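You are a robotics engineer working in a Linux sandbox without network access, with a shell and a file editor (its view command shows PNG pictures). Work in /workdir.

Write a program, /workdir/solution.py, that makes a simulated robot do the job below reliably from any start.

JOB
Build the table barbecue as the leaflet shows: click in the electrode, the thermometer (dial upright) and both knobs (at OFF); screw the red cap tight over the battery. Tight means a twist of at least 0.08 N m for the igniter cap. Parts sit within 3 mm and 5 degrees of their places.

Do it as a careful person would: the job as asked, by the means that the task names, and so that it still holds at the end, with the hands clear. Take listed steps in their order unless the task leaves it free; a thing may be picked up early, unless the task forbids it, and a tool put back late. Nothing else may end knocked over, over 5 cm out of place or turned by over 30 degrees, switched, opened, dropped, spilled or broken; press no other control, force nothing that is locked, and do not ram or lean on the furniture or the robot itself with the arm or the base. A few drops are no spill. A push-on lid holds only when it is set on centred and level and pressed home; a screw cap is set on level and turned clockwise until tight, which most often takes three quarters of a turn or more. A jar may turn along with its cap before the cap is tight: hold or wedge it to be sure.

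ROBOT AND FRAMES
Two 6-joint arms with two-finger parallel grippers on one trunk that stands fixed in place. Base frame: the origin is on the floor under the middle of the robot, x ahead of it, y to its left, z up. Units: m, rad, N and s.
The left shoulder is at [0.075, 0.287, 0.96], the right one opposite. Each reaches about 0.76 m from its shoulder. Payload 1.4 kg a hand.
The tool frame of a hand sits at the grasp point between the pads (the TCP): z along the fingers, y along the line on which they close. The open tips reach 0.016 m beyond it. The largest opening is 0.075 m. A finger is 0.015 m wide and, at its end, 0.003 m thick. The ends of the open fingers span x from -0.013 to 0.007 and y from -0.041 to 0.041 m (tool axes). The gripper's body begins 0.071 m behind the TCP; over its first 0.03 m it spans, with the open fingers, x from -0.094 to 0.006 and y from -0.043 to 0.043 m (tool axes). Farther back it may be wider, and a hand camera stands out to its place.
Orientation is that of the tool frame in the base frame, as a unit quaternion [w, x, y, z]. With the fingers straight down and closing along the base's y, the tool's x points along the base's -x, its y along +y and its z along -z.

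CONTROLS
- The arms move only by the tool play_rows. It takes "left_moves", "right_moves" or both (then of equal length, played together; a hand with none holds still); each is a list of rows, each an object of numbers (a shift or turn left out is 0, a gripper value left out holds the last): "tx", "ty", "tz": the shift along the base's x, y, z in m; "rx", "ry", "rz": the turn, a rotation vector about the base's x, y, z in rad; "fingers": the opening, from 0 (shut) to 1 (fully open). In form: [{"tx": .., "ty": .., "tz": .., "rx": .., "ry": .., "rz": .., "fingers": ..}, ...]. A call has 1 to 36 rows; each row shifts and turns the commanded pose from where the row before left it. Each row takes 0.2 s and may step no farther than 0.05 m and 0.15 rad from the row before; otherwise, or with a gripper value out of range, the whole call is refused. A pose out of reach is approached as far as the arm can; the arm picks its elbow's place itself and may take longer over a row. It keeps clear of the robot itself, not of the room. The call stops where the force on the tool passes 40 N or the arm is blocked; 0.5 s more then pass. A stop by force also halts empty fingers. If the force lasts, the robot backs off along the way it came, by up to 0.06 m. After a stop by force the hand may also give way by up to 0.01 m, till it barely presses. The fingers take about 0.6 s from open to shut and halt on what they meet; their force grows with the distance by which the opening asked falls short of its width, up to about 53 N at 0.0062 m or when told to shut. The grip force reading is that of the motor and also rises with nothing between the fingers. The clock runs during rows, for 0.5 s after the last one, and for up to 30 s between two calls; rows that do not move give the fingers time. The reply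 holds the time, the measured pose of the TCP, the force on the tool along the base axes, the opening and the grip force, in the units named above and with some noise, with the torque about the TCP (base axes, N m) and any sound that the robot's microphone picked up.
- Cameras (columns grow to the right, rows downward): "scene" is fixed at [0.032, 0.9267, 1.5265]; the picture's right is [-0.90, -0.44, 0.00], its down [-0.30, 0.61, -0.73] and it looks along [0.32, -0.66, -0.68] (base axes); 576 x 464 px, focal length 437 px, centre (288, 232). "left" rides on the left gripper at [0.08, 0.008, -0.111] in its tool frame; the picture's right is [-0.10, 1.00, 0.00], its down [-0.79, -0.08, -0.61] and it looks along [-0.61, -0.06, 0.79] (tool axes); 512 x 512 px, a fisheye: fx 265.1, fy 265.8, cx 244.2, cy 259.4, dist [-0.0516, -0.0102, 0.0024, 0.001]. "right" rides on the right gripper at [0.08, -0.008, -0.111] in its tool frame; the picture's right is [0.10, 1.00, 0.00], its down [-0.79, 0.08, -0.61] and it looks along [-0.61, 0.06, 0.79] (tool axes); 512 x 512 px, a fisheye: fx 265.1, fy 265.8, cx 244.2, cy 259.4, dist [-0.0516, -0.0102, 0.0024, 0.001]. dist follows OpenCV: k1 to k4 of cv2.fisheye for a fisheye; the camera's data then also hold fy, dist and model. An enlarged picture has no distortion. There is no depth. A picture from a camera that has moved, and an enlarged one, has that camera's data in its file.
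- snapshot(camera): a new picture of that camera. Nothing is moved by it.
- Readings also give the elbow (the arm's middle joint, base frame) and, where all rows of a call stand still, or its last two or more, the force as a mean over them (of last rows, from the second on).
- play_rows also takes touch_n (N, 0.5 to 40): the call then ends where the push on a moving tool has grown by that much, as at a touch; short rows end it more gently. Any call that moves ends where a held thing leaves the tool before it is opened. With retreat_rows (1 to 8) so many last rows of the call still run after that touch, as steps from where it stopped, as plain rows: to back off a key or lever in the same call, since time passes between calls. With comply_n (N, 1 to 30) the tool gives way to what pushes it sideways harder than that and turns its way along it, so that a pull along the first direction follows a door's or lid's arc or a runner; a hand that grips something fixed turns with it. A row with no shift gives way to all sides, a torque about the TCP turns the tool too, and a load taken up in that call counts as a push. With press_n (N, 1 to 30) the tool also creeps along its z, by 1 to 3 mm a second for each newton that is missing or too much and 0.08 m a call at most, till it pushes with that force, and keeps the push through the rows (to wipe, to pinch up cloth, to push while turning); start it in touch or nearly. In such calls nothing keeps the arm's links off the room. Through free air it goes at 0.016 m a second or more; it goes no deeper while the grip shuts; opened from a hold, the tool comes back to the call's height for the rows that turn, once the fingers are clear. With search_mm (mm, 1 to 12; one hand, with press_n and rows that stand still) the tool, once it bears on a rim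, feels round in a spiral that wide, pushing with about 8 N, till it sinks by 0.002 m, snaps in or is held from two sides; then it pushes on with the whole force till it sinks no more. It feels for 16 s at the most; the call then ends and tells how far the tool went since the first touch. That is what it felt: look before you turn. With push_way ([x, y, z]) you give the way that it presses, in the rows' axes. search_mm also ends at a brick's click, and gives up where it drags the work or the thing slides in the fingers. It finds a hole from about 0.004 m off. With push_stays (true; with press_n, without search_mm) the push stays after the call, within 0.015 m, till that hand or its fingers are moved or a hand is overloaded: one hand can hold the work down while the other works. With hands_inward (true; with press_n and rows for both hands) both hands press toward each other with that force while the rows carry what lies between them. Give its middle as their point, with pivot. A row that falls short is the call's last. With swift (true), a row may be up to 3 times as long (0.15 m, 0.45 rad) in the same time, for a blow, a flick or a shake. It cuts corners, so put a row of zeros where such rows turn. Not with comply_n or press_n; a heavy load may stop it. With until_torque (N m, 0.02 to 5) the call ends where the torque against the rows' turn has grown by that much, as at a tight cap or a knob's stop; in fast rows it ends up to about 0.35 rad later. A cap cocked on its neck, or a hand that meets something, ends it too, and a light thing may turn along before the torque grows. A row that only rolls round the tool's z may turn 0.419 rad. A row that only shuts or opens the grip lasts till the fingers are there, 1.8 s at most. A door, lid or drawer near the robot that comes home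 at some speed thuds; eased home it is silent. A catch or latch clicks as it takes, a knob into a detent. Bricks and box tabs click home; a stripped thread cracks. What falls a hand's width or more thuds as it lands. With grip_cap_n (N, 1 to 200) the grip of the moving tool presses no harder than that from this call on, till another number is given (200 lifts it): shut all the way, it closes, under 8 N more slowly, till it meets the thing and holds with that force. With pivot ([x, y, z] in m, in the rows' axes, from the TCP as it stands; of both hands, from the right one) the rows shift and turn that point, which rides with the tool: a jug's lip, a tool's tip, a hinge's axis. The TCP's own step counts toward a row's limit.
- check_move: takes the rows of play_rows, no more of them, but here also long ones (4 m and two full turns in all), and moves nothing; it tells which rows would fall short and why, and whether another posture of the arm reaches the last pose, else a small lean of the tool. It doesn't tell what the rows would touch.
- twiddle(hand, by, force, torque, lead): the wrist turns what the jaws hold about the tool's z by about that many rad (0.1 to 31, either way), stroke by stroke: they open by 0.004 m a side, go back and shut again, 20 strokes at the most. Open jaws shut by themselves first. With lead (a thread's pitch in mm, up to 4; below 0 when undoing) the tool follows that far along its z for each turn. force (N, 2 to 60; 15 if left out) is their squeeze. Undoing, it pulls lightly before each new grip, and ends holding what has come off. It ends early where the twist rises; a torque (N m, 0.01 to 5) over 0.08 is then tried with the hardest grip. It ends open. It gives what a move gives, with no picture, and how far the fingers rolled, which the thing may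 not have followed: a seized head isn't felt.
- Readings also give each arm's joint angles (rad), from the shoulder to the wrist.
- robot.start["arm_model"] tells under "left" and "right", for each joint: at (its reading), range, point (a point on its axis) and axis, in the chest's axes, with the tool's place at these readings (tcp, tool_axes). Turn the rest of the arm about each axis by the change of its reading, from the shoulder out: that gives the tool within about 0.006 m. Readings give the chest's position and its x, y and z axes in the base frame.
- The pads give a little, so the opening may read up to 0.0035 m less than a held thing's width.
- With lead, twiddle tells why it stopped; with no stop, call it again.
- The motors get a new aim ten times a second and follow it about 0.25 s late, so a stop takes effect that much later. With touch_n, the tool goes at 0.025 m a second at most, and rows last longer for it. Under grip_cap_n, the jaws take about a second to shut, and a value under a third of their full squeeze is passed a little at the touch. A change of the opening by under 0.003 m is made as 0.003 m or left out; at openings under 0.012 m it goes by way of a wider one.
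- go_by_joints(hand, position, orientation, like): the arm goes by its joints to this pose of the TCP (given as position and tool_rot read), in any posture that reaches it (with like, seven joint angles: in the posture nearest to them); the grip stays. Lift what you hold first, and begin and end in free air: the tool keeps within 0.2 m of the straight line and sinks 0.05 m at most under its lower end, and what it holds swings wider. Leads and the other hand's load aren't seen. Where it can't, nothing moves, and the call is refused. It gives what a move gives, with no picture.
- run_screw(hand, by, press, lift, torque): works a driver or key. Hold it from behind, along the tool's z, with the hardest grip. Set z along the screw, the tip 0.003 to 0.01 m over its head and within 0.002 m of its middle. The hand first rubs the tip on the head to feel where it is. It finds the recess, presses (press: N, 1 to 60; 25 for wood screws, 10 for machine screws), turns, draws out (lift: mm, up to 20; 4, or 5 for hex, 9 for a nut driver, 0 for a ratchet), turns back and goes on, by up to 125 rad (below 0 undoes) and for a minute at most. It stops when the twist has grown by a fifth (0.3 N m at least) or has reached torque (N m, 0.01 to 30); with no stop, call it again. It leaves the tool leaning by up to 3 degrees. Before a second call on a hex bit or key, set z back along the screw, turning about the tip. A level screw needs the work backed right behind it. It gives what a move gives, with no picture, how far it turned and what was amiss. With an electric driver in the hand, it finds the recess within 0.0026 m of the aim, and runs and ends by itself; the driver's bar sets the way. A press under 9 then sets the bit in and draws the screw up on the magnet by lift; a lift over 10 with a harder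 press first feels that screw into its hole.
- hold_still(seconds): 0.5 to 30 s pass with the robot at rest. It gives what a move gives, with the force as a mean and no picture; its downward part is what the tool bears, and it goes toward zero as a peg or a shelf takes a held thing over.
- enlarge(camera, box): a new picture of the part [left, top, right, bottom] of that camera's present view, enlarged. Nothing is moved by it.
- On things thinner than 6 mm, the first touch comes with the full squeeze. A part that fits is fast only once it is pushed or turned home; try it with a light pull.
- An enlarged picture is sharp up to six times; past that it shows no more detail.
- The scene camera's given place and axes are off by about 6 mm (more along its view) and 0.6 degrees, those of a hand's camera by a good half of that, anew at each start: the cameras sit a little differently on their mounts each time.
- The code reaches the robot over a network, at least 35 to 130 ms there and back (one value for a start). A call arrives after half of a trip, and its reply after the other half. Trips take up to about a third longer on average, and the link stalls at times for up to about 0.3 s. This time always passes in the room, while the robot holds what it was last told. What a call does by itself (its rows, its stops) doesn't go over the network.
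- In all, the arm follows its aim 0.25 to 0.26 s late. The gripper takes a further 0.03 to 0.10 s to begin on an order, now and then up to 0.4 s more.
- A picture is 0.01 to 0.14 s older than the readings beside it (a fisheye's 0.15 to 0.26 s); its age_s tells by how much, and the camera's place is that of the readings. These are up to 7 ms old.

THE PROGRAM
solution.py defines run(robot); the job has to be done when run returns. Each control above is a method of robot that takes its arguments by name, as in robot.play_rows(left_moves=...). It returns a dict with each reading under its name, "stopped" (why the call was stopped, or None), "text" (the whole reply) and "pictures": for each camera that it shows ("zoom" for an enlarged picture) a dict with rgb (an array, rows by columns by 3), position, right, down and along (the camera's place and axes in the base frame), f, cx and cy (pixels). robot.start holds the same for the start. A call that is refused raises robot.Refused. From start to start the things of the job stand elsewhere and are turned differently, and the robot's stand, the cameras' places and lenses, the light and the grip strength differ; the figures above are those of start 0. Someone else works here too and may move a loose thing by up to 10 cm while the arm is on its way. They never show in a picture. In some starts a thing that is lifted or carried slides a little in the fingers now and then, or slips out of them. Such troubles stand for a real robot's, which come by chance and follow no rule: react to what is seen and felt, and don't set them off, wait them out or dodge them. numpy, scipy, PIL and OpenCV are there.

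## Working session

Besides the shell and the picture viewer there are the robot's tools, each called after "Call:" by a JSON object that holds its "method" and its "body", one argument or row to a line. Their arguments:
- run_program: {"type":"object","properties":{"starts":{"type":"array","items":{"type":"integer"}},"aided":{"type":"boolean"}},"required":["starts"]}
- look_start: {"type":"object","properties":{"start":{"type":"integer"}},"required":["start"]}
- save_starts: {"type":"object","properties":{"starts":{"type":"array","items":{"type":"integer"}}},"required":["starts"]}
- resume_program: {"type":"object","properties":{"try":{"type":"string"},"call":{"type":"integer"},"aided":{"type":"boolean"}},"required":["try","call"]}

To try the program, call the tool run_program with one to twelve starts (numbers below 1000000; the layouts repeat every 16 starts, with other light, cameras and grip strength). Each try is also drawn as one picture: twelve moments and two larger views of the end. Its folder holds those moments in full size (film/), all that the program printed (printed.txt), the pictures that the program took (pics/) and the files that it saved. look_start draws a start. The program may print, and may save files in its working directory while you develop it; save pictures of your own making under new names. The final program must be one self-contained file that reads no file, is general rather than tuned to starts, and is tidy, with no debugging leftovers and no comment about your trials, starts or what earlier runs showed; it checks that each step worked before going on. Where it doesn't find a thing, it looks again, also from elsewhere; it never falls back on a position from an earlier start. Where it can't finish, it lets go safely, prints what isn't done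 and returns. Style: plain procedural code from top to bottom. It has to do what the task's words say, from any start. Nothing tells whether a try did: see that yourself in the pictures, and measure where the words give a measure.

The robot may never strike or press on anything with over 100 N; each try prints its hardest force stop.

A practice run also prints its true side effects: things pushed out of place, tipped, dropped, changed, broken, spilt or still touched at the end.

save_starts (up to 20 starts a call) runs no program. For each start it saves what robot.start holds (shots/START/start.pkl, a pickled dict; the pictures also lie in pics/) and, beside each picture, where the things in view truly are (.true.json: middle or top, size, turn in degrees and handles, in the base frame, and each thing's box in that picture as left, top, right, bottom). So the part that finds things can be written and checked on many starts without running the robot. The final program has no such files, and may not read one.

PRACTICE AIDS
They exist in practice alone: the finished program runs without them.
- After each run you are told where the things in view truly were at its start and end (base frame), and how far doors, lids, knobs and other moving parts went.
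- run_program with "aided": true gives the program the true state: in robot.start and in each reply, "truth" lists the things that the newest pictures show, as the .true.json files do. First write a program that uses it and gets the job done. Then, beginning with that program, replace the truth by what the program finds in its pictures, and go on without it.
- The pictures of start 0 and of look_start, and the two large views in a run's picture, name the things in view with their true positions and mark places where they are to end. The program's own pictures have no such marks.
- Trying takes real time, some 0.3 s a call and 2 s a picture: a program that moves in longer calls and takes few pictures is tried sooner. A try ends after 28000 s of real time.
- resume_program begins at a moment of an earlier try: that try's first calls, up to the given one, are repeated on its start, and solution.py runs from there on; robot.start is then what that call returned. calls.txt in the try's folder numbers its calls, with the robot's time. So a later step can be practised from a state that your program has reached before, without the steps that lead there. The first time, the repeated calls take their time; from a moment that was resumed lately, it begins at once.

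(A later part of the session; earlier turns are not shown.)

```bash
cd /workdir; cat src/f_world.py src/g_motion.py
```

```text
# ---------------------------------------------------------------- what is believed: one Kalman filter over all frames
#
# Every node has a parent, a pose T in it and six places in the filter. An arm has eighteen: the zero error of each
# joint, the sag of three of them under the arm's weight, the present play in each, and the shift of its foot.

NODES = {}
BELIEF = {"cov": np.zeros((0, 0))}
ZERO_ERROR = np.array([0.5, 0.45, 0.6, 3.3, 1.7, 3.6]) * DEG
PLAY = np.array([0.07, 0.1, 0.12, 0.15, 0.15, 0.2]) * DEG
BACKLASH = np.array([0.07, 0.06, 0.01, 0.02, 0.03, 0.02]) * DEG
GIVE = np.array([0.25, 0.05, 0, 0.1, 0, 0]) * DEG


def new_places(sigmas):
    old = len(BELIEF["cov"])
    BELIEF["cov"] = np.pad(BELIEF["cov"], (0, len(sigmas)))
    BELIEF["cov"][old:, old:] = np.diag(np.square(sigmas))
    return np.arange(old, old + len(sigmas))


def doubt(across, height, tilt, turn):
    """The spread of a pose, from mm and degrees."""
    return np.diag([across * MM, across * MM, height * MM, tilt * DEG, tilt * DEG, turn * DEG])


def set_node(name, parent, T, spread, **facts):
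    """Enters a node, or gives it a new pose that owes nothing to its past."""
    node = NODES.setdefault(name, {})
    if "places" not in node:
        node["places"] = new_places(np.zeros(6))
    node.update(parent=parent, T=T, **facts)
    places = node["places"]
    BELIEF["cov"][places] = 0
    BELIEF["cov"][:, places] = 0
    loosen(name, spread)


def loosen(name, spread):
    places = NODES[name]["places"]
    BELIEF["cov"][np.ix_(places, places)] += spread @ spread.T


def note_pose(hand, read):
    """Enters the tool's pose as the motors tell it; what was learnt of the play in the joints fades as they move.

    A link trails its motor by the backlash, and gives a little to the torque on it."""
    arm = ARMS[hand]
    q = joints_for(hand, shift(*arm["errors"][FOOT]) @ read)
    if np.isnan(q).any():
        q = arm["encoders"]
    moved = abs(q - arm.get("q", q))
    kept = np.exp(-moved.max() / 0.25 - moved / 0.08)
    play = arm["places"][SLOP]
    arm["errors"][SLOP] *= kept
    BELIEF["cov"][play] *= kept[:, None]
    BELIEF["cov"][:, play] *= kept
    BELIEF["cov"][play, play] += PLAY ** 2 * (1 - kept ** 2)
    arm["flank"] = np.clip(arm["flank"] + (q - arm.get("q", q)) / (0.1 * DEG), -1, 1)
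    arm["twists"] = np.r_[arm["force"], arm["torque"]] @ joint_motion(hand, q, read[:3, 3])
    arm.update(q=q, lag=GIVE * arm["twists"] - BACKLASH * arm["flank"])


def note_readings(reply):
    for hand in HANDS:
        w, x, y, z = reply[hand + "_tool_rot"]
        ARMS[hand].update(read=pose(Rotation.from_quat([x, y, z, w]).as_matrix(), reply[hand + "_position"]),
                          encoders=np.delete(reply[hand + "_joint angles"], 2), gap=reply[hand + "_finger_gap"],
                          force=np.array(reply.get(hand + "_mean force", reply[hand + "_force"])),
                          torque=np.array(reply[hand + "_wrist_torque"]), squeeze=reply[hand + "_gripper_force"])
        note_pose(hand, ARMS[hand]["read"])


def joint_errors(hand, q):
    """True less read joint angles at this posture, and their dependence on the arm's places in the filter."""
    points, axes, T = arm_chain(hand, q)
    weights = np.array([points[2], points[3], carry(T, [-0.04, 0, -0.13])])
    levers = np.cross(weights[None] - points[1:4, None], -UP) @ axes[1]
    sag = (levers * np.triu(np.ones((3, 3)))) @ [12, 10, 10] - [5, 4, 0]
    share = np.hstack([np.eye(6), np.eye(6)[:, 1:4] * sag, np.eye(6), np.zeros((6, 3))])
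    return share @ ARMS[hand]["errors"] + ARMS[hand]["lag"], share


def true_joints(hand):
    return ARMS[hand]["q"] + joint_errors(hand, ARMS[hand]["q"])[0]


def lever(offset):
    """Carries a step over to a point that lies this far off."""
    L = np.eye(6)
    L[:3, 3:] = -skew(offset)
    return L


def both(R):
    return np.kron(np.eye(2), R)


def trace(name):
    """A node's pose in the base frame, and how it steps with each place of the filter."""
    J = np.zeros((6, len(BELIEF["cov"])))
    if name is None:
        return np.eye(4), J
    if name in ARMS:
        arm = ARMS[name]
        error, share = joint_errors(name, arm["q"])
        T = forward(name, arm["q"] + error)
        J[:, arm["places"]] = joint_motion(name, arm["q"] + error, T[:3, 3]) @ share
        J[:3, arm["places"][FOOT]] = np.eye(3)
        return T, J
    node = NODES[name]
    P, J = trace(node["parent"])
    T = P @ node["T"]
    J = lever(T[:3, 3] - P[:3, 3]) @ J
    J[:, node["places"]] += both(P[:3, :3])
    return T, J


def where(name):
    if name in NODES:
        return where(NODES[name]["parent"]) @ NODES[name]["T"]
    return np.eye(4) if name is None else forward(name, true_joints(name))


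def relative(name, base):
    """The pose of a node in the base frame, and how it steps against another node."""
    (T, J), (B, K) = trace(name), trace(base)
    return T, J - lever(T[:3, 3] - B[:3, 3]) @ K


def reparent(name, parent):
    node = NODES[name]
    T, H = relative(name, parent)
    back = inverse(where(parent))
    A = np.eye(len(BELIEF["cov"]))
    A[node["places"]] = both(back[:3, :3]) @ H
    BELIEF["cov"] = A @ BELIEF["cov"] @ A.T
    node.update(parent=parent, T=back @ T)


def root_of(cov):
    values, vectors = np.linalg.eigh(cov + np.eye(6) * 1e-12)
    return vectors * np.sqrt(np.maximum(values, 1e-12))


def apply_change(change):
    for node in NODES.values():
        node["T"] = nudge(node["T"], change[node["places"]])
    for arm in ARMS.values():
        arm["errors"] += change[arm["places"]]


def absorb(name, base, found, info, pull=np.zeros(6)):
    """Takes in that a node stands at the pose found, if base stands where it is believed to, with this information."""
    P, before = BELIEF["cov"], where(base)
    total = np.zeros(len(P))
    for _ in range(3):
        T, H = relative(name, base)
        moved = where(base) @ inverse(before)
        turn = both(moved[:3, :3])
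        now = turn @ info @ turn.T
        gain = P @ H.T @ np.linalg.inv(np.eye(6) + now @ H @ P @ H.T)
        change = gain @ (turn @ pull + now @ (step_to(T, moved @ found) + H @ total)) - total
        apply_change(change)
        total += change
    P = P - gain @ now @ H @ P
    BELIEF["cov"] = (P + P.T) / 2


def spread_against(name, base):
    H = relative(name, base)[1]
    return root_of(H @ BELIEF["cov"] @ H.T)


def take_fit(name, base, result, floor=doubt(0.2, 0.2, 0.15, 0.15)):
    """Absorbs a fit, but trusts it no further than the mesh is true."""
    damp = np.linalg.inv(np.eye(6) + result["info"] @ floor @ floor.T)
    absorb(name, base, result["T"], damp @ result["info"], damp @ result["pull"])


def camera_pose(lens):
    axes = np.array([lens["right"], lens["down"], lens["along"]]).T
    return pose(Rotation.from_matrix(axes).as_matrix(), lens["position"])


def begin_belief(start):
    """Straight ahead of its shoulder a tool stands about where it is read, however far the joints are off."""
    for arm in ARMS.values():
        arm["places"] = new_places(np.r_[ZERO_ERROR, [0.1 * DEG] * 3, PLAY, [2.5 * MM] * 3])
    note_readings(start)
    for hand, arm in ARMS.items():
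        ahead = arm_base(hand) + (0.32, 0, -0.06)
        motion = joint_motion(hand, joints_for(hand, pose(pointing(0), ahead)), ahead)
        A = np.eye(len(BELIEF["cov"]))
        A[np.ix_(arm["places"][FOOT], arm["places"][ZEROS])] = -motion[:3]
        BELIEF["cov"] = A @ BELIEF["cov"] @ A.T
        lens = start["pictures"][hand]
        arm.update(mount=inverse(arm["read"]) @ camera_pose(lens), lens=lens)
        set_node(hand + " camera", hand, arm["mount"], doubt(3.5, 3.5, 0.35, 0.35))
    set_node("table", None, shift(0, 0, 0.74), doubt(0, 5, 0, 0))


def things(*kinds):
    return [name for name, node in NODES.items() if "kind" in node and (not kinds or node["kind"] in kinds)]


def kind_of(name):
    return KINDS[NODES[name]["kind"]]


def holder_of(name):
    return NODES[name]["parent"] if NODES[name]["parent"] in HANDS else None


def load_of(hand):
    return next((name for name in things() if holder_of(name) == hand), None)


def middle_of(name):
    return carry(where(name), (kind_of(name)["shell"]["low"] + kind_of(name)["shell"]["high"]) / 2)


def table_height():
    return NODES["table"]["T"][2, 3]


# ---------------------------------------------------------------- moving an arm

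RIG = {"heard": "", "surveyed": False}
SLAB = shell([block(0, 0, 2000, 2000, -500, 0, "table")], 9000)
TRUNK = shell([block(30, 0, 135, 440, 760, 858, "hand"), block(-55, 0, 45, 45, 840, 1600, "hand")]
              + [lathe([(66, 840), (66, 1000)], "hand", 60, y, sides=12) for y in (-300, 300)], 9000)
CUPBOARD = shell([block(-107, -841, 160, 350, 453, 1200, "green"), block(-192, -841, 35, 330, 437, 453, "white"),
                  block(-287, -841, 20, 60, 480, 650, "steel")], 9000)
UNKNOWN_ROOM = shell([block(830, -600, 500, 450, 1150, 2000, "table"), block(1000, 0, 550, 2000, 0, 2000, "table")], 9000)
TABLETOP = np.array([(x, y, 0) for x in (-0.497, 0.06) for y in (-0.5, 0.48)])
UNSEEN = 0.11
PARKED = {"left": pose(pointing(0.8), (0.22, 0.48, 0.97)), "right": pose(pointing(-0.8), (0.23, -0.49, 0.89))}


class Trouble(Exception):
    """A step did not go as planned."""


def call(control, **arguments):
    try:
        reply = getattr(RIG["robot"], control)(**arguments)
    except RIG["robot"].Refused as refusal:
        raise Trouble(f"the robot refused a move: {refusal}")
    note_readings(reply)
    RIG["heard"] += " " + (reply.get("heard") or "")
    return reply


def row_of(step):
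    return dict(zip(("tx", "ty", "tz", "rx", "ry", "rz"), np.asarray(step, float).tolist()))


def play(hand, rows, **options):
    """Plays rows, in as many calls as it takes, and tells why they were stopped, if they were."""
    for first in range(0, len(rows), 36):
        stopped, load = call("play_rows", **{hand + "_moves": rows[first:first + 36]}, **options)["stopped"], load_of(hand)
        if stopped:
            ARMS[hand]["heading"] = np.zeros(6)
        if load and ("left the tool" in (stopped or "") or ARMS[hand]["gap"] < NODES[load]["width"] - 6 * MM):
            lose(load)
            raise Trouble("it slipped out")
        if stopped:
            return stopped
    return None


def set_fingers(hand, gap, squeeze=200, wait=1):
    play(hand, [{"fingers": float(np.clip(gap / WIDEST, 0, 1))}] + [{}] * wait, grip_cap_n=squeeze)


def drive(hand, path, pace=1.0, wait=1, gap=None, **options):
    """Goes through these true joint angles; each joint is led by as much as its friction holds it back."""
    arm, commands = ARMS[hand], []
    heading, before = arm["heading"], arm["heading"]
    for k, q in enumerate(path):
        if k:
            ahead = path[min(k + 3, len(path) - 1)] - path[k - 1]
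            heading = np.where(abs(ahead) > 0.3 * FRICTION, np.sign(ahead), heading)
        commands.append(forward(hand, q - joint_errors(hand, q)[0] + (heading - before) * arm["friction"]))
    arm["heading"] = heading
    rows, last = [], commands[0]
    for T, following in zip(commands[1:], commands[2:] + [None]):
        if following is None or row_share(step_to(last, following)) > pace:
            step = step_to(last, T)
            count = 1 + int(row_share(step) / pace)
            rows += [row_of(step / count)] * count
            last = T
    if gap is not None:
        rows[0] = dict(rows[0], fingers=min(gap / WIDEST, 1.0))
    return play(hand, rows + [{}] * wait, **options)


def row_share(step):
    return max(norm(step[:3]) / 0.045, norm(step[3:]) / 0.14)


def straight(hand, aim):
    """The joint angles along a straight line of the tool."""
    start = where(hand)
    step = step_to(start, aim)
    path = joints_for(hand, np.array([nudge(start, step * t) for t in np.linspace(0, 1, 2 + int(4 * row_share(step)))]))
    if np.isnan(path).any():
        raise Trouble("out of reach")
    return path


def glide(hand, aim, pace=0.5, **options):
    return drive(hand, straight(hand, aim), pace, **options)


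def offset_to(hand, aim, points):
    """The shift that takes the middle of these points of the tool to where the aim puts it."""
    return (carry(aim, points) - carry(where(hand), points)).mean(0)


def shove(hand, points, move, wrist=(0, 0, 0)):
    """A short move of these points of the tool by the three big joints, while the wrist's joints turn as given.

    What a joint falls short by when it turns back teaches its friction."""
    arm, q = ARMS[hand], true_joints(hand)
    J = joint_motion(hand, q, carry(where(hand), points).mean(0))[:3]
    step = np.r_[np.linalg.solve(J[:, :3], move - J[:, 3:] @ wrist), wrist]
    heading, before, force = arm["heading"], arm["encoders"] + arm["lag"], arm["force"]
    drive(hand, [q, q + step], 0.4, 2)
    if norm(arm["force"] - force) < 6:
        short = (step - arm["encoders"] - arm["lag"] + before) * arm["heading"] * (arm["heading"] * heading < 0)
        arm["friction"] = np.clip(arm["friction"] + 0.2 * short, 0.2 * FRICTION, 3 * FRICTION)


def wrist_turns(hand, aim, lean, twist):
    """What the wrist's joints have to turn by, leaving out what is within this lean, or this twist about the vertical."""
    q = true_joints(hand)
    step = straight(hand, aim)[-1] - q
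    left = np.r_[0, 0, 0, np.where(abs(step[3:5]) < lean * np.array([1, 0.6]), step[3:5], 0), 0]
    about_vertical = joint_motion(hand, q, aim[:3, 3])[5]
    if abs(about_vertical[5]) > 0.4:
        step[5] += about_vertical @ left / about_vertical[5]
    return (step - left)[3:] * (1, 1, abs(step[5]) > twist)


def home_in(hand, aim, points, tolerance, lean=2 * DEG, twist=1.5 * DEG, tries=6):
    """Small corrections until the tool is at the aim; tells whether it was there already. Height counts less."""
    for turn in range(tries):
        move, wrist = offset_to(hand, aim, points), wrist_turns(hand, aim, lean, twist)
        if norm(move * (1, 1, 0.35)) < tolerance and not wrist.any():
            return turn == 0
        shove(hand, points, move * np.interp(norm(move), (MM, 4 * MM), (0.7, 0.95)), 0.9 * wrist)
    return False


def lower(hand, aim, points, stride=0.0025):
    """Goes down in short strides that also take out the drift, till it is at the aim or comes to rest on something.

    The wrist, which sticks most, is kept still over the first of them."""
    arm, stalls, behind, spent = ARMS[hand], 0, 0.0, np.zeros(2)
    free, start = arm["force"][2] + 3, offset_to(hand, aim, points)[2]
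    while stalls < 2 and arm["force"][2] < free + 4:
        move = offset_to(hand, aim, points)
        if move[2] > -0.7 * MM:
            return
        down = min(stride, 0.5 * MM - move[2])
        aside = (np.clip(spent + 0.6 * move[:2], -3 * MM, 3 * MM) - spent) * (stalls == 0)
        spent += aside
        level = raised(aim, -move[2] - down)
        wrist = wrist_turns(hand, level, 3 * DEG, 2 * DEG)
        bend = (straight(hand, level)[-1] - true_joints(hand))[3]
        if not wrist[0] and bend * arm["heading"][3] > 0 and move[2] > start + 7 * MM:
            wrist[0] = np.clip(bend, -4.5 * down, 4.5 * down)
        shove(hand, points, np.r_[aside, -down], wrist)
        sunk = offset_to(hand, aim, points)[2] - move[2]
        stalls = stalls + 1 if sunk < 0.4 * down else 0
        behind = max(behind + down - sunk, 0) * (sunk < 0.8 * down)
        if not behind:
            free = arm["force"][2]
    if behind > 2 * MM:
        shove(hand, points, (behind - 2 * MM) * UP)


def room_bodies():
    """The wall that the leaflet's stand is backed against, and the cupboard that hangs on it."""
    if not things("stand"):
        return [(UNKNOWN_ROOM, np.eye(4))]
    return [(SLAB, where("stand") @ pose(rot_y(-np.pi / 2), (0.055, 0, 0))), (CUPBOARD, where("stand"))]


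def within_table(points):
    """How far these points lie inside the edge of the table."""
    local = carry(inverse(where("stand")), points)[..., :2]
    return np.minimum(local - TABLETOP[0, :2], TABLETOP[-1, :2] - local).min(-1)


def obstacles(*apart):
    """All that stands in the room, but for these things and what the hands carry."""
    bodies = [(kind_of(name)["shell"], where(name)) for name in things() if name not in apart and not holder_of(name)]
    return bodies + room_bodies() + [(TRUNK, np.eye(4))] + [(SLAB, raised(where("table"), UNSEEN))] * (not RIG["surveyed"])


def hand_body(hand):
    return hand_at(ARMS[hand]["gap"])["shell"], where(hand)


def arm_dots(hand, postures):
    """Dots on the hand, on what it carries and round the wrist and the forearm, for each posture."""
    dots = hand_at(ARMS[hand]["gap"])["shell"]["dots"][::2]
    load = load_of(hand)
    if load:
        held = kind_of(load)["shell"]["dots"]
        dots = np.vstack([dots, carry(NODES[load]["T"], held[::1 + len(held) // 300])])
    ball = unit(np.array(list(itertools.product((-1, 0, 1), repeat=3)), float))[::2]
    result = []
    for q in postures:
        points, axes, T = arm_chain(hand, q)
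        motor = points[4] - np.outer((0.03, 0.055), axes[4]) * SIDE[hand]
        result.append(np.vstack([carry(T, dots), forearm_points(hand, q), (motor[:, None] + 0.033 * ball).reshape(-1, 3)]))
    return np.array(result)


def route(hand, goal, margin):
    """Joint angles along a free way to this posture: direct, or else from two random trees that grow together."""
    start = true_joints(hand)
    bodies = obstacles() + [(SLAB, where("table")), hand_body(other(hand))]
    reach = np.array([0.5, 0.5, 0.4, 0.25, 0.2, 0.15])
    ends = [(q, clearance(arm_dots(hand, [q]), bodies)[0]) for q in (start, goal)]

    def between(a, b):
        return np.linspace(a, b, 2 + int(norm((b - a) * reach) / 0.01))

    def free(postures, growth):
        needed = np.min([min(room * 0.75, room - MM) + growth * norm((postures - q) * reach) for q, room in ends], 0)
        return (clearance(arm_dots(hand, postures), bodies, margin + MM) >= np.minimum(needed, margin)).all()

    def open_way(a, b, growth=0.15):
        """Near its ends a way may be as tight as they are."""
        postures = between(a, b)[1:]
        return all(free(postures[k::4], growth) for k in (2, 0, 1, 3) if k < len(postures))

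    def over(q, height):
        """A posture with the tool at least this high, drawn in towards the shoulder if it has to be."""
        T = forward(hand, q)
        inward = unit((arm_base(hand) - T[:3, 3]) * (1, 1, 0))
        ups = joints_for(hand, np.array([shift(*inward * d) @ raised(T, max(height - T[2, 3], 0)) for d in np.arange(8) / 100]))
        return ups[np.argmax(np.minimum(arm_room(hand, ups), 0.06))]

    way = [start, goal] if open_way(start, goal) else None
    for height in table_height() + np.arange(0.06, 0.3, 0.02):
        a, b = over(start, height), over(goal, height)
        if not way and arm_room(hand, np.array([a, b])).min() > 0 and open_way(a, b):
            way = [start, a, b, goal] if open_way(start, a, 0.02) and open_way(b, goal, 0.02) else None
    pick = np.random.default_rng(0)
    trees = [[[start]], [[goal]]]
    for turn in range(500):
        if way:
            break
        own, far = trees[turn % 2], trees[1 - turn % 2]
        towards = start + pick.random() * (goal - start) + pick.standard_normal(6) * 0.5 - (0, 0.3, 0, 0, 0, 0)
        branch = min(own, key=lambda chain: norm((chain[-1] - towards) * reach))
        step = towards - branch[-1]
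        q = branch[-1] + step * min(1, pick.choice((0.02, 0.06, 0.15)) / norm(step * reach))
        if arm_room(hand, q) > 0.04 and open_way(branch[-1], q):
            own.append(branch + [q])
            facing = min(far, key=lambda chain: norm((chain[-1] - q) * reach))
            if open_way(q, facing[-1]):
                way = (own[-1] + facing[::-1])[::-1 if turn % 2 else 1]
    if not way:
        if margin < 0.01:
            raise Trouble("no free way")
        return route(hand, goal, margin * 0.6)
    legs, k = [], 0
    while k < len(way) - 1:
        last = next(j for j in range(len(way) - 1, k, -1) if j == k + 1 or open_way(way[k], way[j]))
        legs.append(between(way[k], way[last]))
        k = last
    return legs


def arm_room(hand, q):
    return joint_room(q - ARMS[hand]["errors"][ZEROS])


def travel(hand, aim, alone=True, gap=None):
    """Takes the tool to a pose in free air; the other arm first gets out of the way."""
    if alone and norm(where(other(hand))[:3, 3] - PARKED[other(hand)][:3, 3]) > 0.04:
        travel(other(hand), PARKED[other(hand)], False)
    goal = joints_for(hand, aim)
    if arm_room(hand, goal) < 0:
        raise Trouble("out of reach")
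    for leg in route(hand, goal, 0.02):
        if drive(hand, leg, 0.6 if load_of(hand) else 0.9, 1, gap):
            raise Trouble("the arm met something on its way")
    if row_share(step_to(where(hand), aim)) > 0.6:
        raise Trouble("the arm fell short")
```

```bash
cd /workdir; cat src/h_sight.py src/i_find.py
```

```text
# ---------------------------------------------------------------- looking at things that are known

GAZE = np.array([-0.17, 0, 0.985])
PLATE_MESH = solid([block(30, 0, 125, 430, 780, 840, "hand")])
LINK_MESH = solid([block(0, 0, 36, 36, -30, 290, "hand")])


def picture(hand, around=None):
    """A new picture of a hand's camera, enlarged about these points if any are given."""
    camera = hand + " camera"
    pixels = project(ARMS[hand]["lens"], carry(inverse(where(camera)), around if around is not None else np.zeros((1, 3))))
    middle, half = (pixels.max(0) + pixels.min(0)) / 2, max(np.ptp(pixels, axis=0).max() / 2 + 10, 45)
    if around is None or half > 150:
        lens = RIG["robot"].snapshot(camera=hand)["pictures"][hand]
    else:
        box = np.r_[np.clip(middle - half, 0, 472), np.clip(middle + half, 40, 512)]
        lens = RIG["robot"].enlarge(camera=hand, box=[int(v) for v in box])["pictures"]["zoom"] | {"box": box}
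    return dict(lens, hand=hand, q=ARMS[hand]["q"], gap=ARMS[hand]["gap"])


def in_the_way(*apart):
    """The meshes that may hide something, with their poses."""
    meshes = [(kind_of(name)["mesh"], where(name)) for name in things() if name not in apart] + [(PLATE_MESH, np.eye(4))]
    for hand in HANDS:
        q = true_joints(hand)
        joints, swing = arm_chain(hand, q)[0], rot_z(SIDE[hand] * q[0])
        meshes += [(hand_at(ARMS[hand]["gap"])["mesh"], where(hand)), (LINK_MESH, pose(swing @ rot_y(q[1]), joints[1])),
                   (LINK_MESH, pose(swing @ rot_y(q[1] + q[2]), joints[2]) @ shift(-0.06, 0, 0))]
    return meshes


def mesh_error(name, camera):
    """A mesh that is a little too large or too small is seen at a wrong distance."""
    return np.c_[doubt(0.15, 0.15, 0.15, 0.15), np.r_[0.012 * (middle_of(name) - where(camera)[:3, 3]), 0, 0, 0]]


def sight(name, lens, T, spread, tries, enough=0.58):
    """Fits a thing to a picture, from this pose and then from others about it, without changing the belief."""
    C, facts, others = where(lens["hand"] + " camera"), kind_of(name), in_the_way(name)

    def better(result):
        return result if result["score"] > best["score"] + 0.005 and result["count"] > 0.6 * first["count"] else best

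    best = first = fit(lens, C, facts["mesh"], T, spread, others)
    if tries == 1 or first["count"] < 40:
        return best
    for step in np.random.default_rng(0).standard_normal((tries - 1, 6)) @ spread.T:
        if best["score"] < enough:
            best = better(fit(lens, C, facts["mesh"], nudge(T, step), spread * 0.7, others))
    for _ in range(3):
        before = best
        for echo in facts["echoes"]:
            best = better(fit(lens, C, facts["mesh"], best["T"] @ echo, spread * 0.3, others, 2))
        if best is before:
            break
    return best


def wanderings(name, boldness):
    """The ways in which a thing may have moved unnoticed, each with the gain in score and the number of edge points
    that it takes to show it. A held thing swings between the pads more readily than it slides."""
    wander = NODES[name]["wander"] * boldness
    if holder_of(name):
        return [(1.5 * wander[:, 4:5], 0.05, 50), (wander, 0.11, 100 * (kind_of(name)["shell"]["high"][1] > 0.03))]
    return [(wander, 0.06 if NODES[name]["seat"] is None else 0.1, 0)]


def sunk(name, T):
    """Whether a seated thing at this pose would reach down into what it sits on."""
    node = NODES[name]
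    return node["seat"] is not None and carry(inverse(where(node["parent"]) @ node["seat"]) @ T,
                                              kind_of(name)["mesh"]["points"])[:, 2].min() < -1.8 * MM


def observe(name, lens, boldness=1.0, tries=5, least=0.45):
    """Corrects the belief by a thing in a picture; None if too little of it is in view, else whether it was there.

    Only a clearly better fit shows that the thing has wandered; then what was known of its pose is given up."""
    camera, turn = lens["hand"] + " camera", both(where(NODES[name]["parent"])[:3, :3])
    known, error = spread_against(name, camera), mesh_error(name, camera)
    cov = known @ known.T + error @ error.T
    result, wandered = sight(name, lens, where(name), root_of(cov), 1), None
    if result["count"] < 40:
        return None
    for wander, gain, count in wanderings(name, boldness) if result["score"] < 0.66 or tries > 9 else ():
        wide = sight(name, lens, where(name), root_of(cov + turn @ wander @ wander.T @ turn.T), tries, 0.58 if tries < 10 else 1)
        step = step_to(where(name), wide["T"])
        far = step @ wide["info"] @ np.linalg.solve(np.eye(6) + cov @ wide["info"], step) > 20
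        if wide["score"] > result["score"] + (gain if far else 0.01) and wide["count"] > 0.6 * result["count"]:
            if not far or wide["count"] > count and not sunk(name, wide["T"]):
                result, wandered = wide, wander if far else None
    if result["score"] < least:
        return False
    if wandered is not None:
        loosen(name, wandered)
    take_fit(name, camera, result, error)
    return True


def share_in_view(name, lens):
    """How much of a thing is in the picture and not behind something else."""
    back, dots = inverse(where(lens["hand"] + " camera")), kind_of(name)["shell"]["dots"]
    X = carry(back @ where(name), dots[::1 + len(dots) // 60])
    depth = first_hits(unit(X), [(mesh, back @ T) for mesh, T in in_the_way(name)])[0]
    return np.mean(in_picture(lens, project(lens, X)) & (X[:, 2] > 0) & (depth > norm(X) - 5 * MM))


def take_bearings(lens):
    """Corrects the belief by the firebox; where that is not seen in its place, the arm's calibration is doubted.

    Tells whether it was there, or None if too little of it shows."""
    hand, camera = lens["hand"], lens["hand"] + " camera"
    share = share_in_view("firebox", lens) if things("firebox") else 0
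    if share < 0.15:
        return None
    if calibrated(hand):
        seen = observe("firebox", lens)
        if seen or share < 0.35:
            return seen or None
    kept, places = BELIEF["cov"].copy(), ARMS[hand]["places"][ZEROS]
    BELIEF["cov"][places, places] += (0.3 * ZERO_ERROR) ** 2
    loosen(camera, doubt(1, 1, 0.2, 0.2))
    if observe("firebox", lens, tries=16, least=0.5):
        return True
    BELIEF["cov"] = kept
    return False if share > 0.35 else None


def calibrated(hand):
    return bool(norm(spread_against("table", hand + " camera")[3:5]).max() < DEG)


def corners_of(name):
    body = kind_of(name)["shell"]
    return carry(where(name), np.stack(np.meshgrid(*zip(body["low"], body["high"])), -1).reshape(-1, 3))


def find_own_fingers(hand, lens):
    camera = hand + " camera"
    result = fit(lens, where(camera), solid(finger_pieces(ARMS[hand]["gap"])), where(hand),
                 spread_against(hand, camera), [(solid(WRIST_PIECES[:2]), where(hand))], 5)
    if result["score"] > 0.45:
        take_fit(hand, camera, result, doubt(0.3, 0.3, 0.3, 0.3))
    return result["score"]


def view_of(hand, point, turn=0.0, distances=(0.3, 0.26, 0.22, 0.34)):
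    """A free pose of the tool from which its camera sees this point, as nearly from above as may be."""
    bodies = obstacles() + [(SLAB, raised(where("table"), 0.11))]
    heading = np.arctan2(*(point - arm_base(hand))[1::-1]) + turn
    for pitch, distance in itertools.product(np.arange(0, 1, 0.1), distances):
        R = pointing(heading, pitch)
        T = pose(R, point - R @ (ARMS[hand]["mount"][:3, 3] + distance * GAZE))
        q = joints_for(hand, T)
        if arm_room(hand, q) > 0.12 and clearance(arm_dots(hand, [q]), bodies, 0.04)[0] > 0.03:
            return T
    raise Trouble("no view of it")


# ---------------------------------------------------------------- finding things by their colours

# how each paint differs from the table in lightness, two tints and busyness: the mean, then the spread
LOOKS = {"table": (0, 0, 0, -4.2, 0.22, 0.025, 0.035, 0.8), "green": (-0.4, -0.38, 0, -3.7, 0.35, 0.12, 0.08, 1),
         "grey": (-0.35, -0.03, 0.1, -3.5, 0.35, 0.03, 0.04, 0.9), "steel": (0.05, 0.04, -0.05, -2.6, 0.38, 0.08, 0.16, 0.8),
         "brass": (-0.6, 0.45, -1.4, -2.6, 0.3, 0.15, 0.45, 0.8), "black": (-0.7, -0.03, 0.08, -2.3, 0.3, 0.08, 0.07, 0.8),
         "iron": (-0.55, 0, 0.03, -2.2, 0.3, 0.03, 0.035, 0.55), "shade": (-0.7, 0, 0.03, -2.2, 0.35, 0.03, 0.04, 0.6),
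         "white": (0.25, 0.04, -0.04, -2.3, 0.2, 0.035, 0.06, 0.6),
         "red": (-0.4, 1.4, -0.75, -3, 0.35, 0.45, 0.3, 0.9), "blue": (-0.6, -0.3, 0.65, -2.2, 0.35, 0.22, 0.4, 0.6),
         "brown": (-0.55, 0.2, -0.38, -3.1, 0.25, 0.08, 0.13, 0.9), "wood": (-0.3, 0.34, -0.42, -3.4, 0.25, 0.08, 0.1, 0.8),
         "beech": (-0.25, 0.42, -0.8, -3.6, 0.35, 0.1, 0.18, 0.9), "hand": (-0.8, 0.03, 0, -4, 0.3, 0.04, 0.07, 0.7),
         "lime": (-0.3, -0.7, -0.25, -2.1, 0.35, 0.3, 0.2, 0.6), "paper": (0.2, 0.02, -0.05, -3, 0.3, 0.06, 0.08, 1)}
STOCK = {"firebox": 1, "hood": 1, "grate": 2, "tent": 3, "rack": 1, "burner": 2, "cup": 1, "thermometer": 1, "knob": 2,
         "cap": 1, "battery": 1, "electrode": 1}
MERITS = {"stand": 0.42, "firebox": 0.7, "hood": 0.75, "rack": 0.6, "cup": 0.55, "thermometer": 0.6}
VIEWS = [("left", -0.26, 0, 0), ("left", -0.24, -0.03, -0.9), ("left", -0.38, -0.12, -0.4), ("left", -0.38, 0.28, 0),
         ("left", -0.19, 0.3, 0), ("right", -0.26, -0.05, 0.3), ("right", -0.38, -0.22, 0), ("right", -0.19, -0.27, 0),
         ("right", -0.38, -0.4, 0), ("right", -0.14, -0.4, 0)]
# the tone in which the marks of a round thing stand out, and dots (mm) where it is higher (1) or lower (-1) than about them
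MARKS = {"knob": (0, [(x, y, 23.7, 1 if abs(x) < 2 else -1) for x in (-3, -1, 1, 3) for y in range(4, 13)]),
         "thermometer": (1, [(*rot_z(-2.4) @ (r, 0, 36), 1) for r in range(4, 14)]
                         + [(*rot_z(a) @ (15, 0, 36), -1) for a in np.linspace(0.82, 1.46, 10)])}
LOST = {}
CELL = 0.003
IN_RACK = 0.006
OVERHEAD = ((0.01, 0.01, 1), (0.7, 0, 1), (-0.7, 0, 1), (0, 0.7, 1), (0, -0.7, 1))
ON_TABLE = doubt(4, 1, 0.2, 3)
WANDERS = {"firebox": doubt(1.5, 0, 0, 0.7), "stand": doubt(1.5, 0, 0, 0.7), "thermometer": doubt(4, 2, 3, 3)}


def note_table_tone(lens, points):
    """Judges the tones of the bare table from these points of it, some of which may lie under things not yet found."""
    camera = lens["hand"] + " camera"
    pixels = project(lens, carry(inverse(where(camera)), points))
    pixels = pixels[sample(in_the_open(lens).astype(np.uint8), pixels[None])[0] * in_picture(lens, pixels) > 0]
    if len(pixels) > 150:
        found = sample(picture_tones(lens), pixels[None, ::1 + len(pixels) // 500])[0]
        odds = likelihoods(found[None] - found[:, None], ("table", "grey", "green"))
        plain = found[norm(found[:, 1:] - found[np.log(odds.sum(0) + 10).sum(1).argmax(), 1:]) < 0.04]
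        NODES[camera]["tone"] = np.r_[np.percentile(plain[:, 0], 65), np.median(plain[:, 1:], 0)]


def likelihoods(marks, paints):
    looks = np.array([LOOKS[name] for name in paints], np.float32).reshape(-1, 2, 4)[..., :marks.shape[-1]]
    return np.array([(1 + np.square((marks - mean) / spread).sum(-1) / 6) ** -5 / spread.prod() for mean, spread in looks])


def paint_odds(lens):
    """For each paint, how much each pixel speaks for it (up to 1) or against it (down to -1)."""
    if "odds" not in lens:
        marks = picture_tones(lens) - NODES[lens["hand"] + " camera"]["tone"].astype(np.float32)
        if "box" not in lens:
            slope = np.hypot(*np.gradient(marks[..., 0]))
            marks = np.dstack([marks, np.log(cv2.GaussianBlur(slope, (0, 0), 1.5) + 0.004)])
        likely = likelihoods(marks, PAINTS)
        lens["odds"] = np.clip(np.log(likely / (likely.mean(0) + 0.3 * likely[0])) / 2 + 0.3, -1, 1)
        lens["odds"][PAINT_NUMBER["steel"]] *= 0.4
    return lens["odds"]


def in_the_open(lens, *apart):
    """Marks the pixels that no known thing covers."""
    height, width = lens["rgb"].shape[:2]
    covered = np.zeros((height, width), np.uint8)
    for mesh, T in in_the_way(*apart):
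        corners = carry(inverse(where(lens["hand"] + " camera")) @ T, mesh["points"])[mesh["faces"]]
        rims = np.concatenate([np.linspace(corners[:, k], corners[:, (k + 1) % 4], 5, False, axis=1) for k in range(4)], 1)
        for rim in project(lens, rims[(corners[..., 2] > 0.005).all(1)]):
            cv2.fillPoly(covered, [np.clip(rim, -3000, 3000).astype(np.int32)], 1)
    pixels = np.stack(np.meshgrid(np.arange(width), np.arange(height)), -1)
    return in_picture(lens, pixels) & (cv2.dilate(covered, np.ones((7, 7), np.uint8)) == 0)


def poses_on_table(kind_name):
    """The thermometer may also stand on its stem, on the table or in the rack."""
    return list(KINDS[kind_name]["rests"]) + [np.eye(4), shift(0, 0, IN_RACK)] * (kind_name == "thermometer")


@functools.cache
def surface_dots(kind_name, rest, eyes):
    """Dots with their paints on what shows of a thing from these places; dots with their directions on its edges."""
    mesh, T = KINDS[kind_name]["mesh"], poses_on_table(kind_name)[rest]
    points = carry(T, mesh["points"])
    pick, dots, paints = np.random.default_rng(0), [], []
    for eye in np.array(eyes):
        directions = unit(pick.uniform(points.min(0), points.max(0), (600 // len(eyes), 3)) - eye)
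        depth, paint, _, body = first_hits(directions, [(mesh, shift(*-eye) @ T)])
        dots.append((eye + directions * depth[:, None])[body == 0])
        paints.append(paint[body == 0])
    dots, paints = np.vstack(dots), np.concatenate(paints)
    count = int(np.clip(np.ptp(points, axis=0).max() * 1000, 40, 120))
    some = pick.permutation(len(dots))[:count]
    above = pose(rot_x(np.pi), eyes[0])
    edges = edge_points(dict(f=2000, cx=9000, cy=9000, rgb=np.empty((18000, 18000, 0))), mesh, inverse(above) @ T, [], 2)
    few = slice(0, None, 1 + len(edges["P"]) // count)
    return dots[some], paints[some], carry(above, edges["P"][few]), -np.arctan2(*edges["across"][few].T[::-1])


def likely_poses(kind_name, lens, area, yaws, most):
    """For the places within the span of these points that look most like a kind of thing, its likeliest poses."""
    facts, C = KINDS[kind_name], where(lens["hand"] + " camera")
    size = norm(np.ptp(facts["mesh"]["points"], axis=0))
    cell = max(CELL, size / 70)
    rim = int(norm(facts["mesh"]["points"][:, :2]).max() / cell + 0.02 / cell)
    xs, ys = (np.arange(area[:, k].min() - rim * cell, area[:, k].max() + rim * cell, cell) for k in (0, 1))
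    plane = np.stack(np.meshgrid(xs, ys, [table_height()], indexing="ij"), -1)[:, :, 0]
    bare = in_the_open(lens, {"firebox": "stand", "hood": "stand", "thermometer": "rack"}.get(kind_name))
    if kind_name == "stand":
        bare &= cv2.blur(paint_odds(lens)[PAINT_NUMBER["green"]], (21, 21)) < 0.3
    down, right = np.gradient(picture_tones(lens), axis=(0, 1))
    slopes = cv2.GaussianBlur(np.dstack([(right * right).sum(2), (right * down).sum(2), (down * down).sum(2)]), (0, 0),
                              0.5 * cell * lens["f"] / norm(C[:3, 3] - area.mean(0)))

    @functools.cache
    def level_view(level):
        """Where a level of the space over the table is in the picture, whether it shows, and how its edges run."""
        pixels = project(lens, carry(inverse(C), plane + 2 * cell * level * UP))
        shows = sample(bare.astype(np.float32), pixels) * (within_table(plane) > -0.01 if things("stand") else 1)
        x, y = map(unit, np.gradient(pixels, axis=(0, 1)))
        M = sample(slopes, pixels)[..., [[0, 1], [1, 2]]]
        xx, xy, yy = (np.einsum("...i,...ij,...j", a, M, b) for a, b in ((x, x), (x, y), (y, y)))
        return pixels, shows.astype(np.float32), (shows * (xx - yy + 2j * xy) / (xx + yy + 0.0004)).astype(np.complex64)

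    @functools.cache
    def layer(level, paint):
        return sample(paint_odds(lens)[paint], level_view(level)[0]) * level_view(level)[1]

    def mean_over(dots, yaw, values):
        cells = np.rint(dots @ rot_z(yaw).T / (cell, cell, 2 * cell)).astype(int) + (rim, rim, 0)
        return sum(values(n, k, np.s_[i:i + len(xs) - 2 * rim, j:j + len(ys) - 2 * rim])
                   for n, (i, j, k) in enumerate(cells.tolist())) / len(dots)

    eyes = (tuple(C[:3, 3] - area.mean(0)),) if kind_name == "stand" else OVERHEAD
    poses, maps = [], []
    for rest, T in enumerate(poses_on_table(kind_name)):
        dots, paints, edges, across = surface_dots(kind_name, rest, eyes)
        repeats = (ROUND if kind_name == "knob" else facts["turns"]) if abs(T[2, 2]) > 0.9 else 1
        for yaw in yaws[:len(yaws) // repeats]:
            twice = np.exp(-2j * (across + yaw)).astype(np.complex64)
            colour = mean_over(dots, yaw, lambda n, k, part: layer(k, paints[n])[part])
            lines = mean_over(edges, yaw, lambda n, k, part: level_view(k)[2][part] * twice[n]).real
            shown = mean_over(dots[::4], yaw, lambda n, k, part: level_view(k)[1][part])
            poses.append(spin(yaw) @ T)
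            maps.append((colour + lines) / (1 + np.maximum(shown, 0.5) * 3) * 2)
    maps, plane, found = np.array(maps), plane[rim:-rim, rim:-rim], []
    maps[:, cKDTree(area).query(plane)[0] > 0.015] = -1
    for _ in range(most):
        top = maps.max()
        near = norm(plane - plane[np.unravel_index(maps.argmax(), maps.shape)[1:]]) < max(0.025, size / 3)
        local, group = maps[:, near], []
        while len(group) < 5 and local.max() > max(0.4 * top, 0.15):
            k, place = np.unravel_index(local.argmax(), local.shape)
            group.append(shift(*plane[near][place]) @ poses[k])
            local[[norm(step_to(poses[k], T)[3:]) < 0.6 for T in poses]] = -1
        found += [group] * bool(group)
        maps[:, near] = -1
    return found


def colour_match(name, lens, T):
    """How well a thing at this pose suits the picture's colours, how bare the table is about it, and what share shows."""
    back, mesh = inverse(where(lens["hand"] + " camera")), kind_of(name)["mesh"]
    outline = project(lens, carry(back @ T, mesh["points"]))
    margin = 0.009 * lens["f"] / norm((back @ T)[:3, 3])
    pixels = np.stack(np.meshgrid(*np.linspace(outline.min(0) - margin, outline.max(0) + margin, 60).T), -1).reshape(-1, 2)
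    directions = rays(lens, pixels)
    depth, paint, _, body = first_hits(directions, [(mesh, back @ T)])
    shows = in_picture(lens, pixels)
    shows &= first_hits(directions, [(m, back @ S) for m, S in in_the_way(name)])[0] > depth - 2 * MM
    own = shows & (body == 0)
    if own.sum() < 20:
        return -1.0, -1.0, 0.0
    away = cKDTree(pixels[body == 0]).query(pixels)[0]
    ring = shows & (away > 0.4 * margin) & (away < margin)
    column, row = pixels[shows].astype(int).T
    odds = np.zeros(len(pixels))
    odds[shows] = paint_odds(lens)[paint[shows], row, column]
    return (np.average(odds[own], weights=np.bincount(paint[own])[paint[own]] ** -0.6), odds[ring].sum() / (ring.sum() + 10),
            own.sum() / (body == 0).sum())


def turn_to_marks(name, lens, T):
    """The turn about its axis that brings a round thing to where its marks are seen; None if they do not show."""
    tone, dots = MARKS[NODES[name]["kind"]]
    dots, signs = np.array(dots)[:, :3] * MM, np.array(dots)[:, 3]
    T = inverse(where(lens["hand"] + " camera")) @ T
    eye = carry(inverse(T), np.zeros(3)) - dots.mean(0)
    turns = np.array([spin(a) for a in np.arange(360) * DEG])
    blurred = cv2.GaussianBlur(picture_tones(lens)[..., tone], (0, 0), 0.4 * MM * lens["f"] / norm(eye))
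    match = sample(blurred, project(lens, carry(T @ turns, dots))) @ signs / len(signs)
    REPORT_MARKS(name, lens, unit(eye)[2], match)
    return turns[match.argmax()] if unit(eye)[2] > 0.2 and match.max() - np.median(match) > 0.08 else None


def weigh_pose(name, kind_name, lens, guess, T):
    """Enters a thing at a guessed pose on the table, on trial, and fits it to the picture from T; the merit tells how
    much it looks like it."""
    camera = lens["hand"] + " camera"
    leaning = 3.0 if kind_name == "thermometer" else 0.05
    set_node(name, "table", inverse(where("table")) @ guess, doubt(40, 0.3 + leaning / 4, leaning, 30), kind=kind_name,
             wander=WANDERS.get(kind_name, ON_TABLE), seat=None)
    slant = np.diag([0, 0, 1, 1, 1, 0]) @ lever(T[:3, 3] - where("table")[:3, 3]) @ spread_against("table", camera)
    size = norm(np.ptp(kind_of(name)["mesh"]["points"], axis=0))
    spread = np.c_[slant, doubt(2 + 12 * size, 0.5 + leaning / 4, leaning, 4), mesh_error(name, camera)]
    spread = root_of(spread @ spread.T)
    result = sight(name, lens, T, spread, 12 if norm(slant[3]) > DEG else 3, 0.62)
    turn = turn_to_marks(name, lens, result["T"]) if kind_name in MARKS and "box" in lens else None
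    if turn is not None:
        T = result["T"] @ turn
        NODES[name]["T"] = NODES[name]["T"] @ turn
        result = sight(name, lens, T, 0.5 * spread + np.outer(np.r_[0, 0, 0, T[:3, 2]], np.r_[0, 0, 0, T[:3, 2]]) * 2 * DEG, 1)
    colour, bare, shown = colour_match(name, lens, result["T"])
    merit = (result["score"] + 0.4 * colour + 0.3 * min(bare, 0)) * (shown > np.interp(size, (0.15, 0.25), (0.8, 0.55)))
    return dict(result, colour=colour, bare=bare, shown=shown, guess=guess, entered=NODES[name]["T"], merit=merit)


def forget(name):
    NODES[name].pop("kind", None)
    NODES[name]["parent"] = "table"


def lose(name):
    """Gives up what was known of a thing, but for the place about which to look for it."""
    LOST[name] = middle_of(name) * (1, 1, 0) + (table_height() + 0.02) * UP
    forget(name)


def find_one(name, kind_name, lens, places):
    """Enters a thing at the first of these places where it bears a closer look."""
    camera = lens["hand"] + " camera"
    for guesses in places:
        results = sorted((weigh_pose(name, kind_name, lens, T, T) for T in guesses), key=lambda result: -result["merit"])
        best = results[0]
        REPORT(name, lens, best)
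        if best["merit"] > 0.48 and kind_name not in ("stand", "firebox", "hood"):
            view = picture(lens["hand"], carry(best["T"], kind_of(name)["mesh"]["points"]))
            best = max((weigh_pose(name, kind_name, view, result["guess"], result["T"]) for result in results
                        if result["merit"] > best["merit"] - 0.3), key=lambda result: result["merit"])
            REPORT(name, view, best)
        if best["merit"] > MERITS.get(kind_name, 0.65) and best["score"] > np.interp(best["colour"], (0.3, 0.5), (0.48, 0.4)):
            NODES[name]["T"] = best["entered"]
            take_fit(name, camera, best, mesh_error(name, camera))
            return True
        forget(name)
    return False


def find_in(lens, kind_name, area, yaws=np.arange(0, 360, 10) * DEG):
    """Enters the things of one kind that are missing and show in this picture."""
    for name in names_of(kind_name):
        if name not in things():
            places = likely_poses(kind_name, lens, area, yaws, 3)
            if kind_name == "thermometer" and things("rack") and share_in_view("rack", lens) > 0.3:
                places.insert(0, [where("rack") @ shift(0, y, IN_RACK) for y in (-0.03, 0.03)])
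            if not find_one(name, kind_name, lens, places):
                return


def names_of(kind_name):
    count = STOCK.get(kind_name, 1)
    return [kind_name] if count == 1 else [f"{kind_name} {k + 1}" for k in range(count)]


def missing():
    return [name for kind_name in STOCK for name in names_of(kind_name) if name not in things()]


def table_points():
    grid = np.stack(np.meshgrid(*np.linspace(TABLETOP[0, :2], TABLETOP[-1, :2], 80).T, [0]), -1).reshape(-1, 3)
    return carry(where("stand"), grid)


def find_stand():
    """The leaflet's stand marks the table's place, and with it the wall's and the cupboard's."""
    ahead = np.stack(np.meshgrid(np.linspace(0.25, 1, 75), np.linspace(-0.3, 0.7, 50), [table_height()]), -1).reshape(-1, 3)
    for hand in HANDS[::-1]:
        travel(hand, PARKED[hand], False)
        lens = dict(RIG["robot"].snapshot(camera="scene")["pictures"]["scene"], hand="scene")
        set_node("scene camera", None, camera_pose(lens), doubt(7, 7, 0.6, 0.6))
        note_table_tone(lens, ahead[ahead[:, 0] < 0.6])
        if "tone" in NODES["scene camera"]:
            find_in(lens, "stand", ahead[ahead[:, 0] > 0.45], np.arange(-15, 16, 5) * DEG)
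        if things("stand"):
            return loosen("stand", doubt(12, 0, 0, 0.5))
    raise Trouble("the table is not to be seen")


def table_in_view(hand):
    points = table_points()
    return points[unit(points - where(hand + " camera")[:3, 3]) @ where(hand)[:3, :3] @ GAZE > 0.72]


def find_firebox_anew(lens):
    """What is known of the firebox is given up only if it is clearly seen elsewhere."""
    node, cov = dict(NODES["firebox"]), BELIEF["cov"].copy()
    forget("firebox")
    find_in(lens, "firebox", table_in_view(lens["hand"]))
    if not things("firebox"):
        NODES["firebox"], BELIEF["cov"] = node, cov


def look_about(hand):
    """Takes a wide picture and checks what is known against it; a loose thing that is not in its place is lost."""
    lens, camera = picture(hand), hand + " camera"
    if take_bearings(lens) is False and calibrated(hand):
        find_firebox_anew(lens)
    for name in things(*STOCK, "stand") * calibrated(hand):
        offset = carry(inverse(where(camera)), middle_of(name))
        if name == "stand":
            observe(name, lens, least=0.55)
        elif NODES[name]["parent"] == "table" and name != "firebox" and norm(offset) < 0.36 and unit(offset)[2] > 0.68:
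            if share_in_view(name, lens) > 0.6 and observe(name, lens, tries=3) is False and not look_closely(name, hand):
                lose(name)
    return lens


def scan(hand):
    """Looks about and searches the middle of the picture for what is missing."""
    lens, camera = look_about(hand), hand + " camera"
    if not load_of(hand):
        find_own_fingers(hand, lens)
    note_table_tone(lens, table_points())
    for kind_name in STOCK:
        points = table_in_view(hand)
        if len(points) and "tone" in NODES[camera] and (kind_name == "firebox" or calibrated(hand)):
            find_in(lens, kind_name, points)


def scan_from(hand, point, turn):
    try:
        travel(hand, view_of(hand, point, turn))
    except Trouble:
        return
    scan(hand)


def survey(rounds, wanted):
    """Looks over the table from a set of places, turned anew in each round, till the things wanted are found."""
    for extra in rounds:
        for hand, x, y, turn in VIEWS:
            if extra and not set(missing()) & set(wanted):
                return
            scan_from(hand, carry(where("stand"), np.array([x - extra / 20, y, 0.03])), turn + extra)


def search(wanted):
    """Looks for what has gone from its place: about that place first, then, if it is wanted now, all over the table."""
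    RIG["surveyed"] = False
    for name, point in list(LOST.items()):
        hand = HANDS[int(point[1] < -0.03)]
        for turn, nearer in ((0, 0), (0.6, 0.05), (-0.6, -0.05)):
            if name in missing():
                scan_from(hand, point - (nearer, 0, 0), turn)
    LOST.clear()
    survey((0.2, -0.3, 0.7), wanted)
    RIG["surveyed"] = True
```

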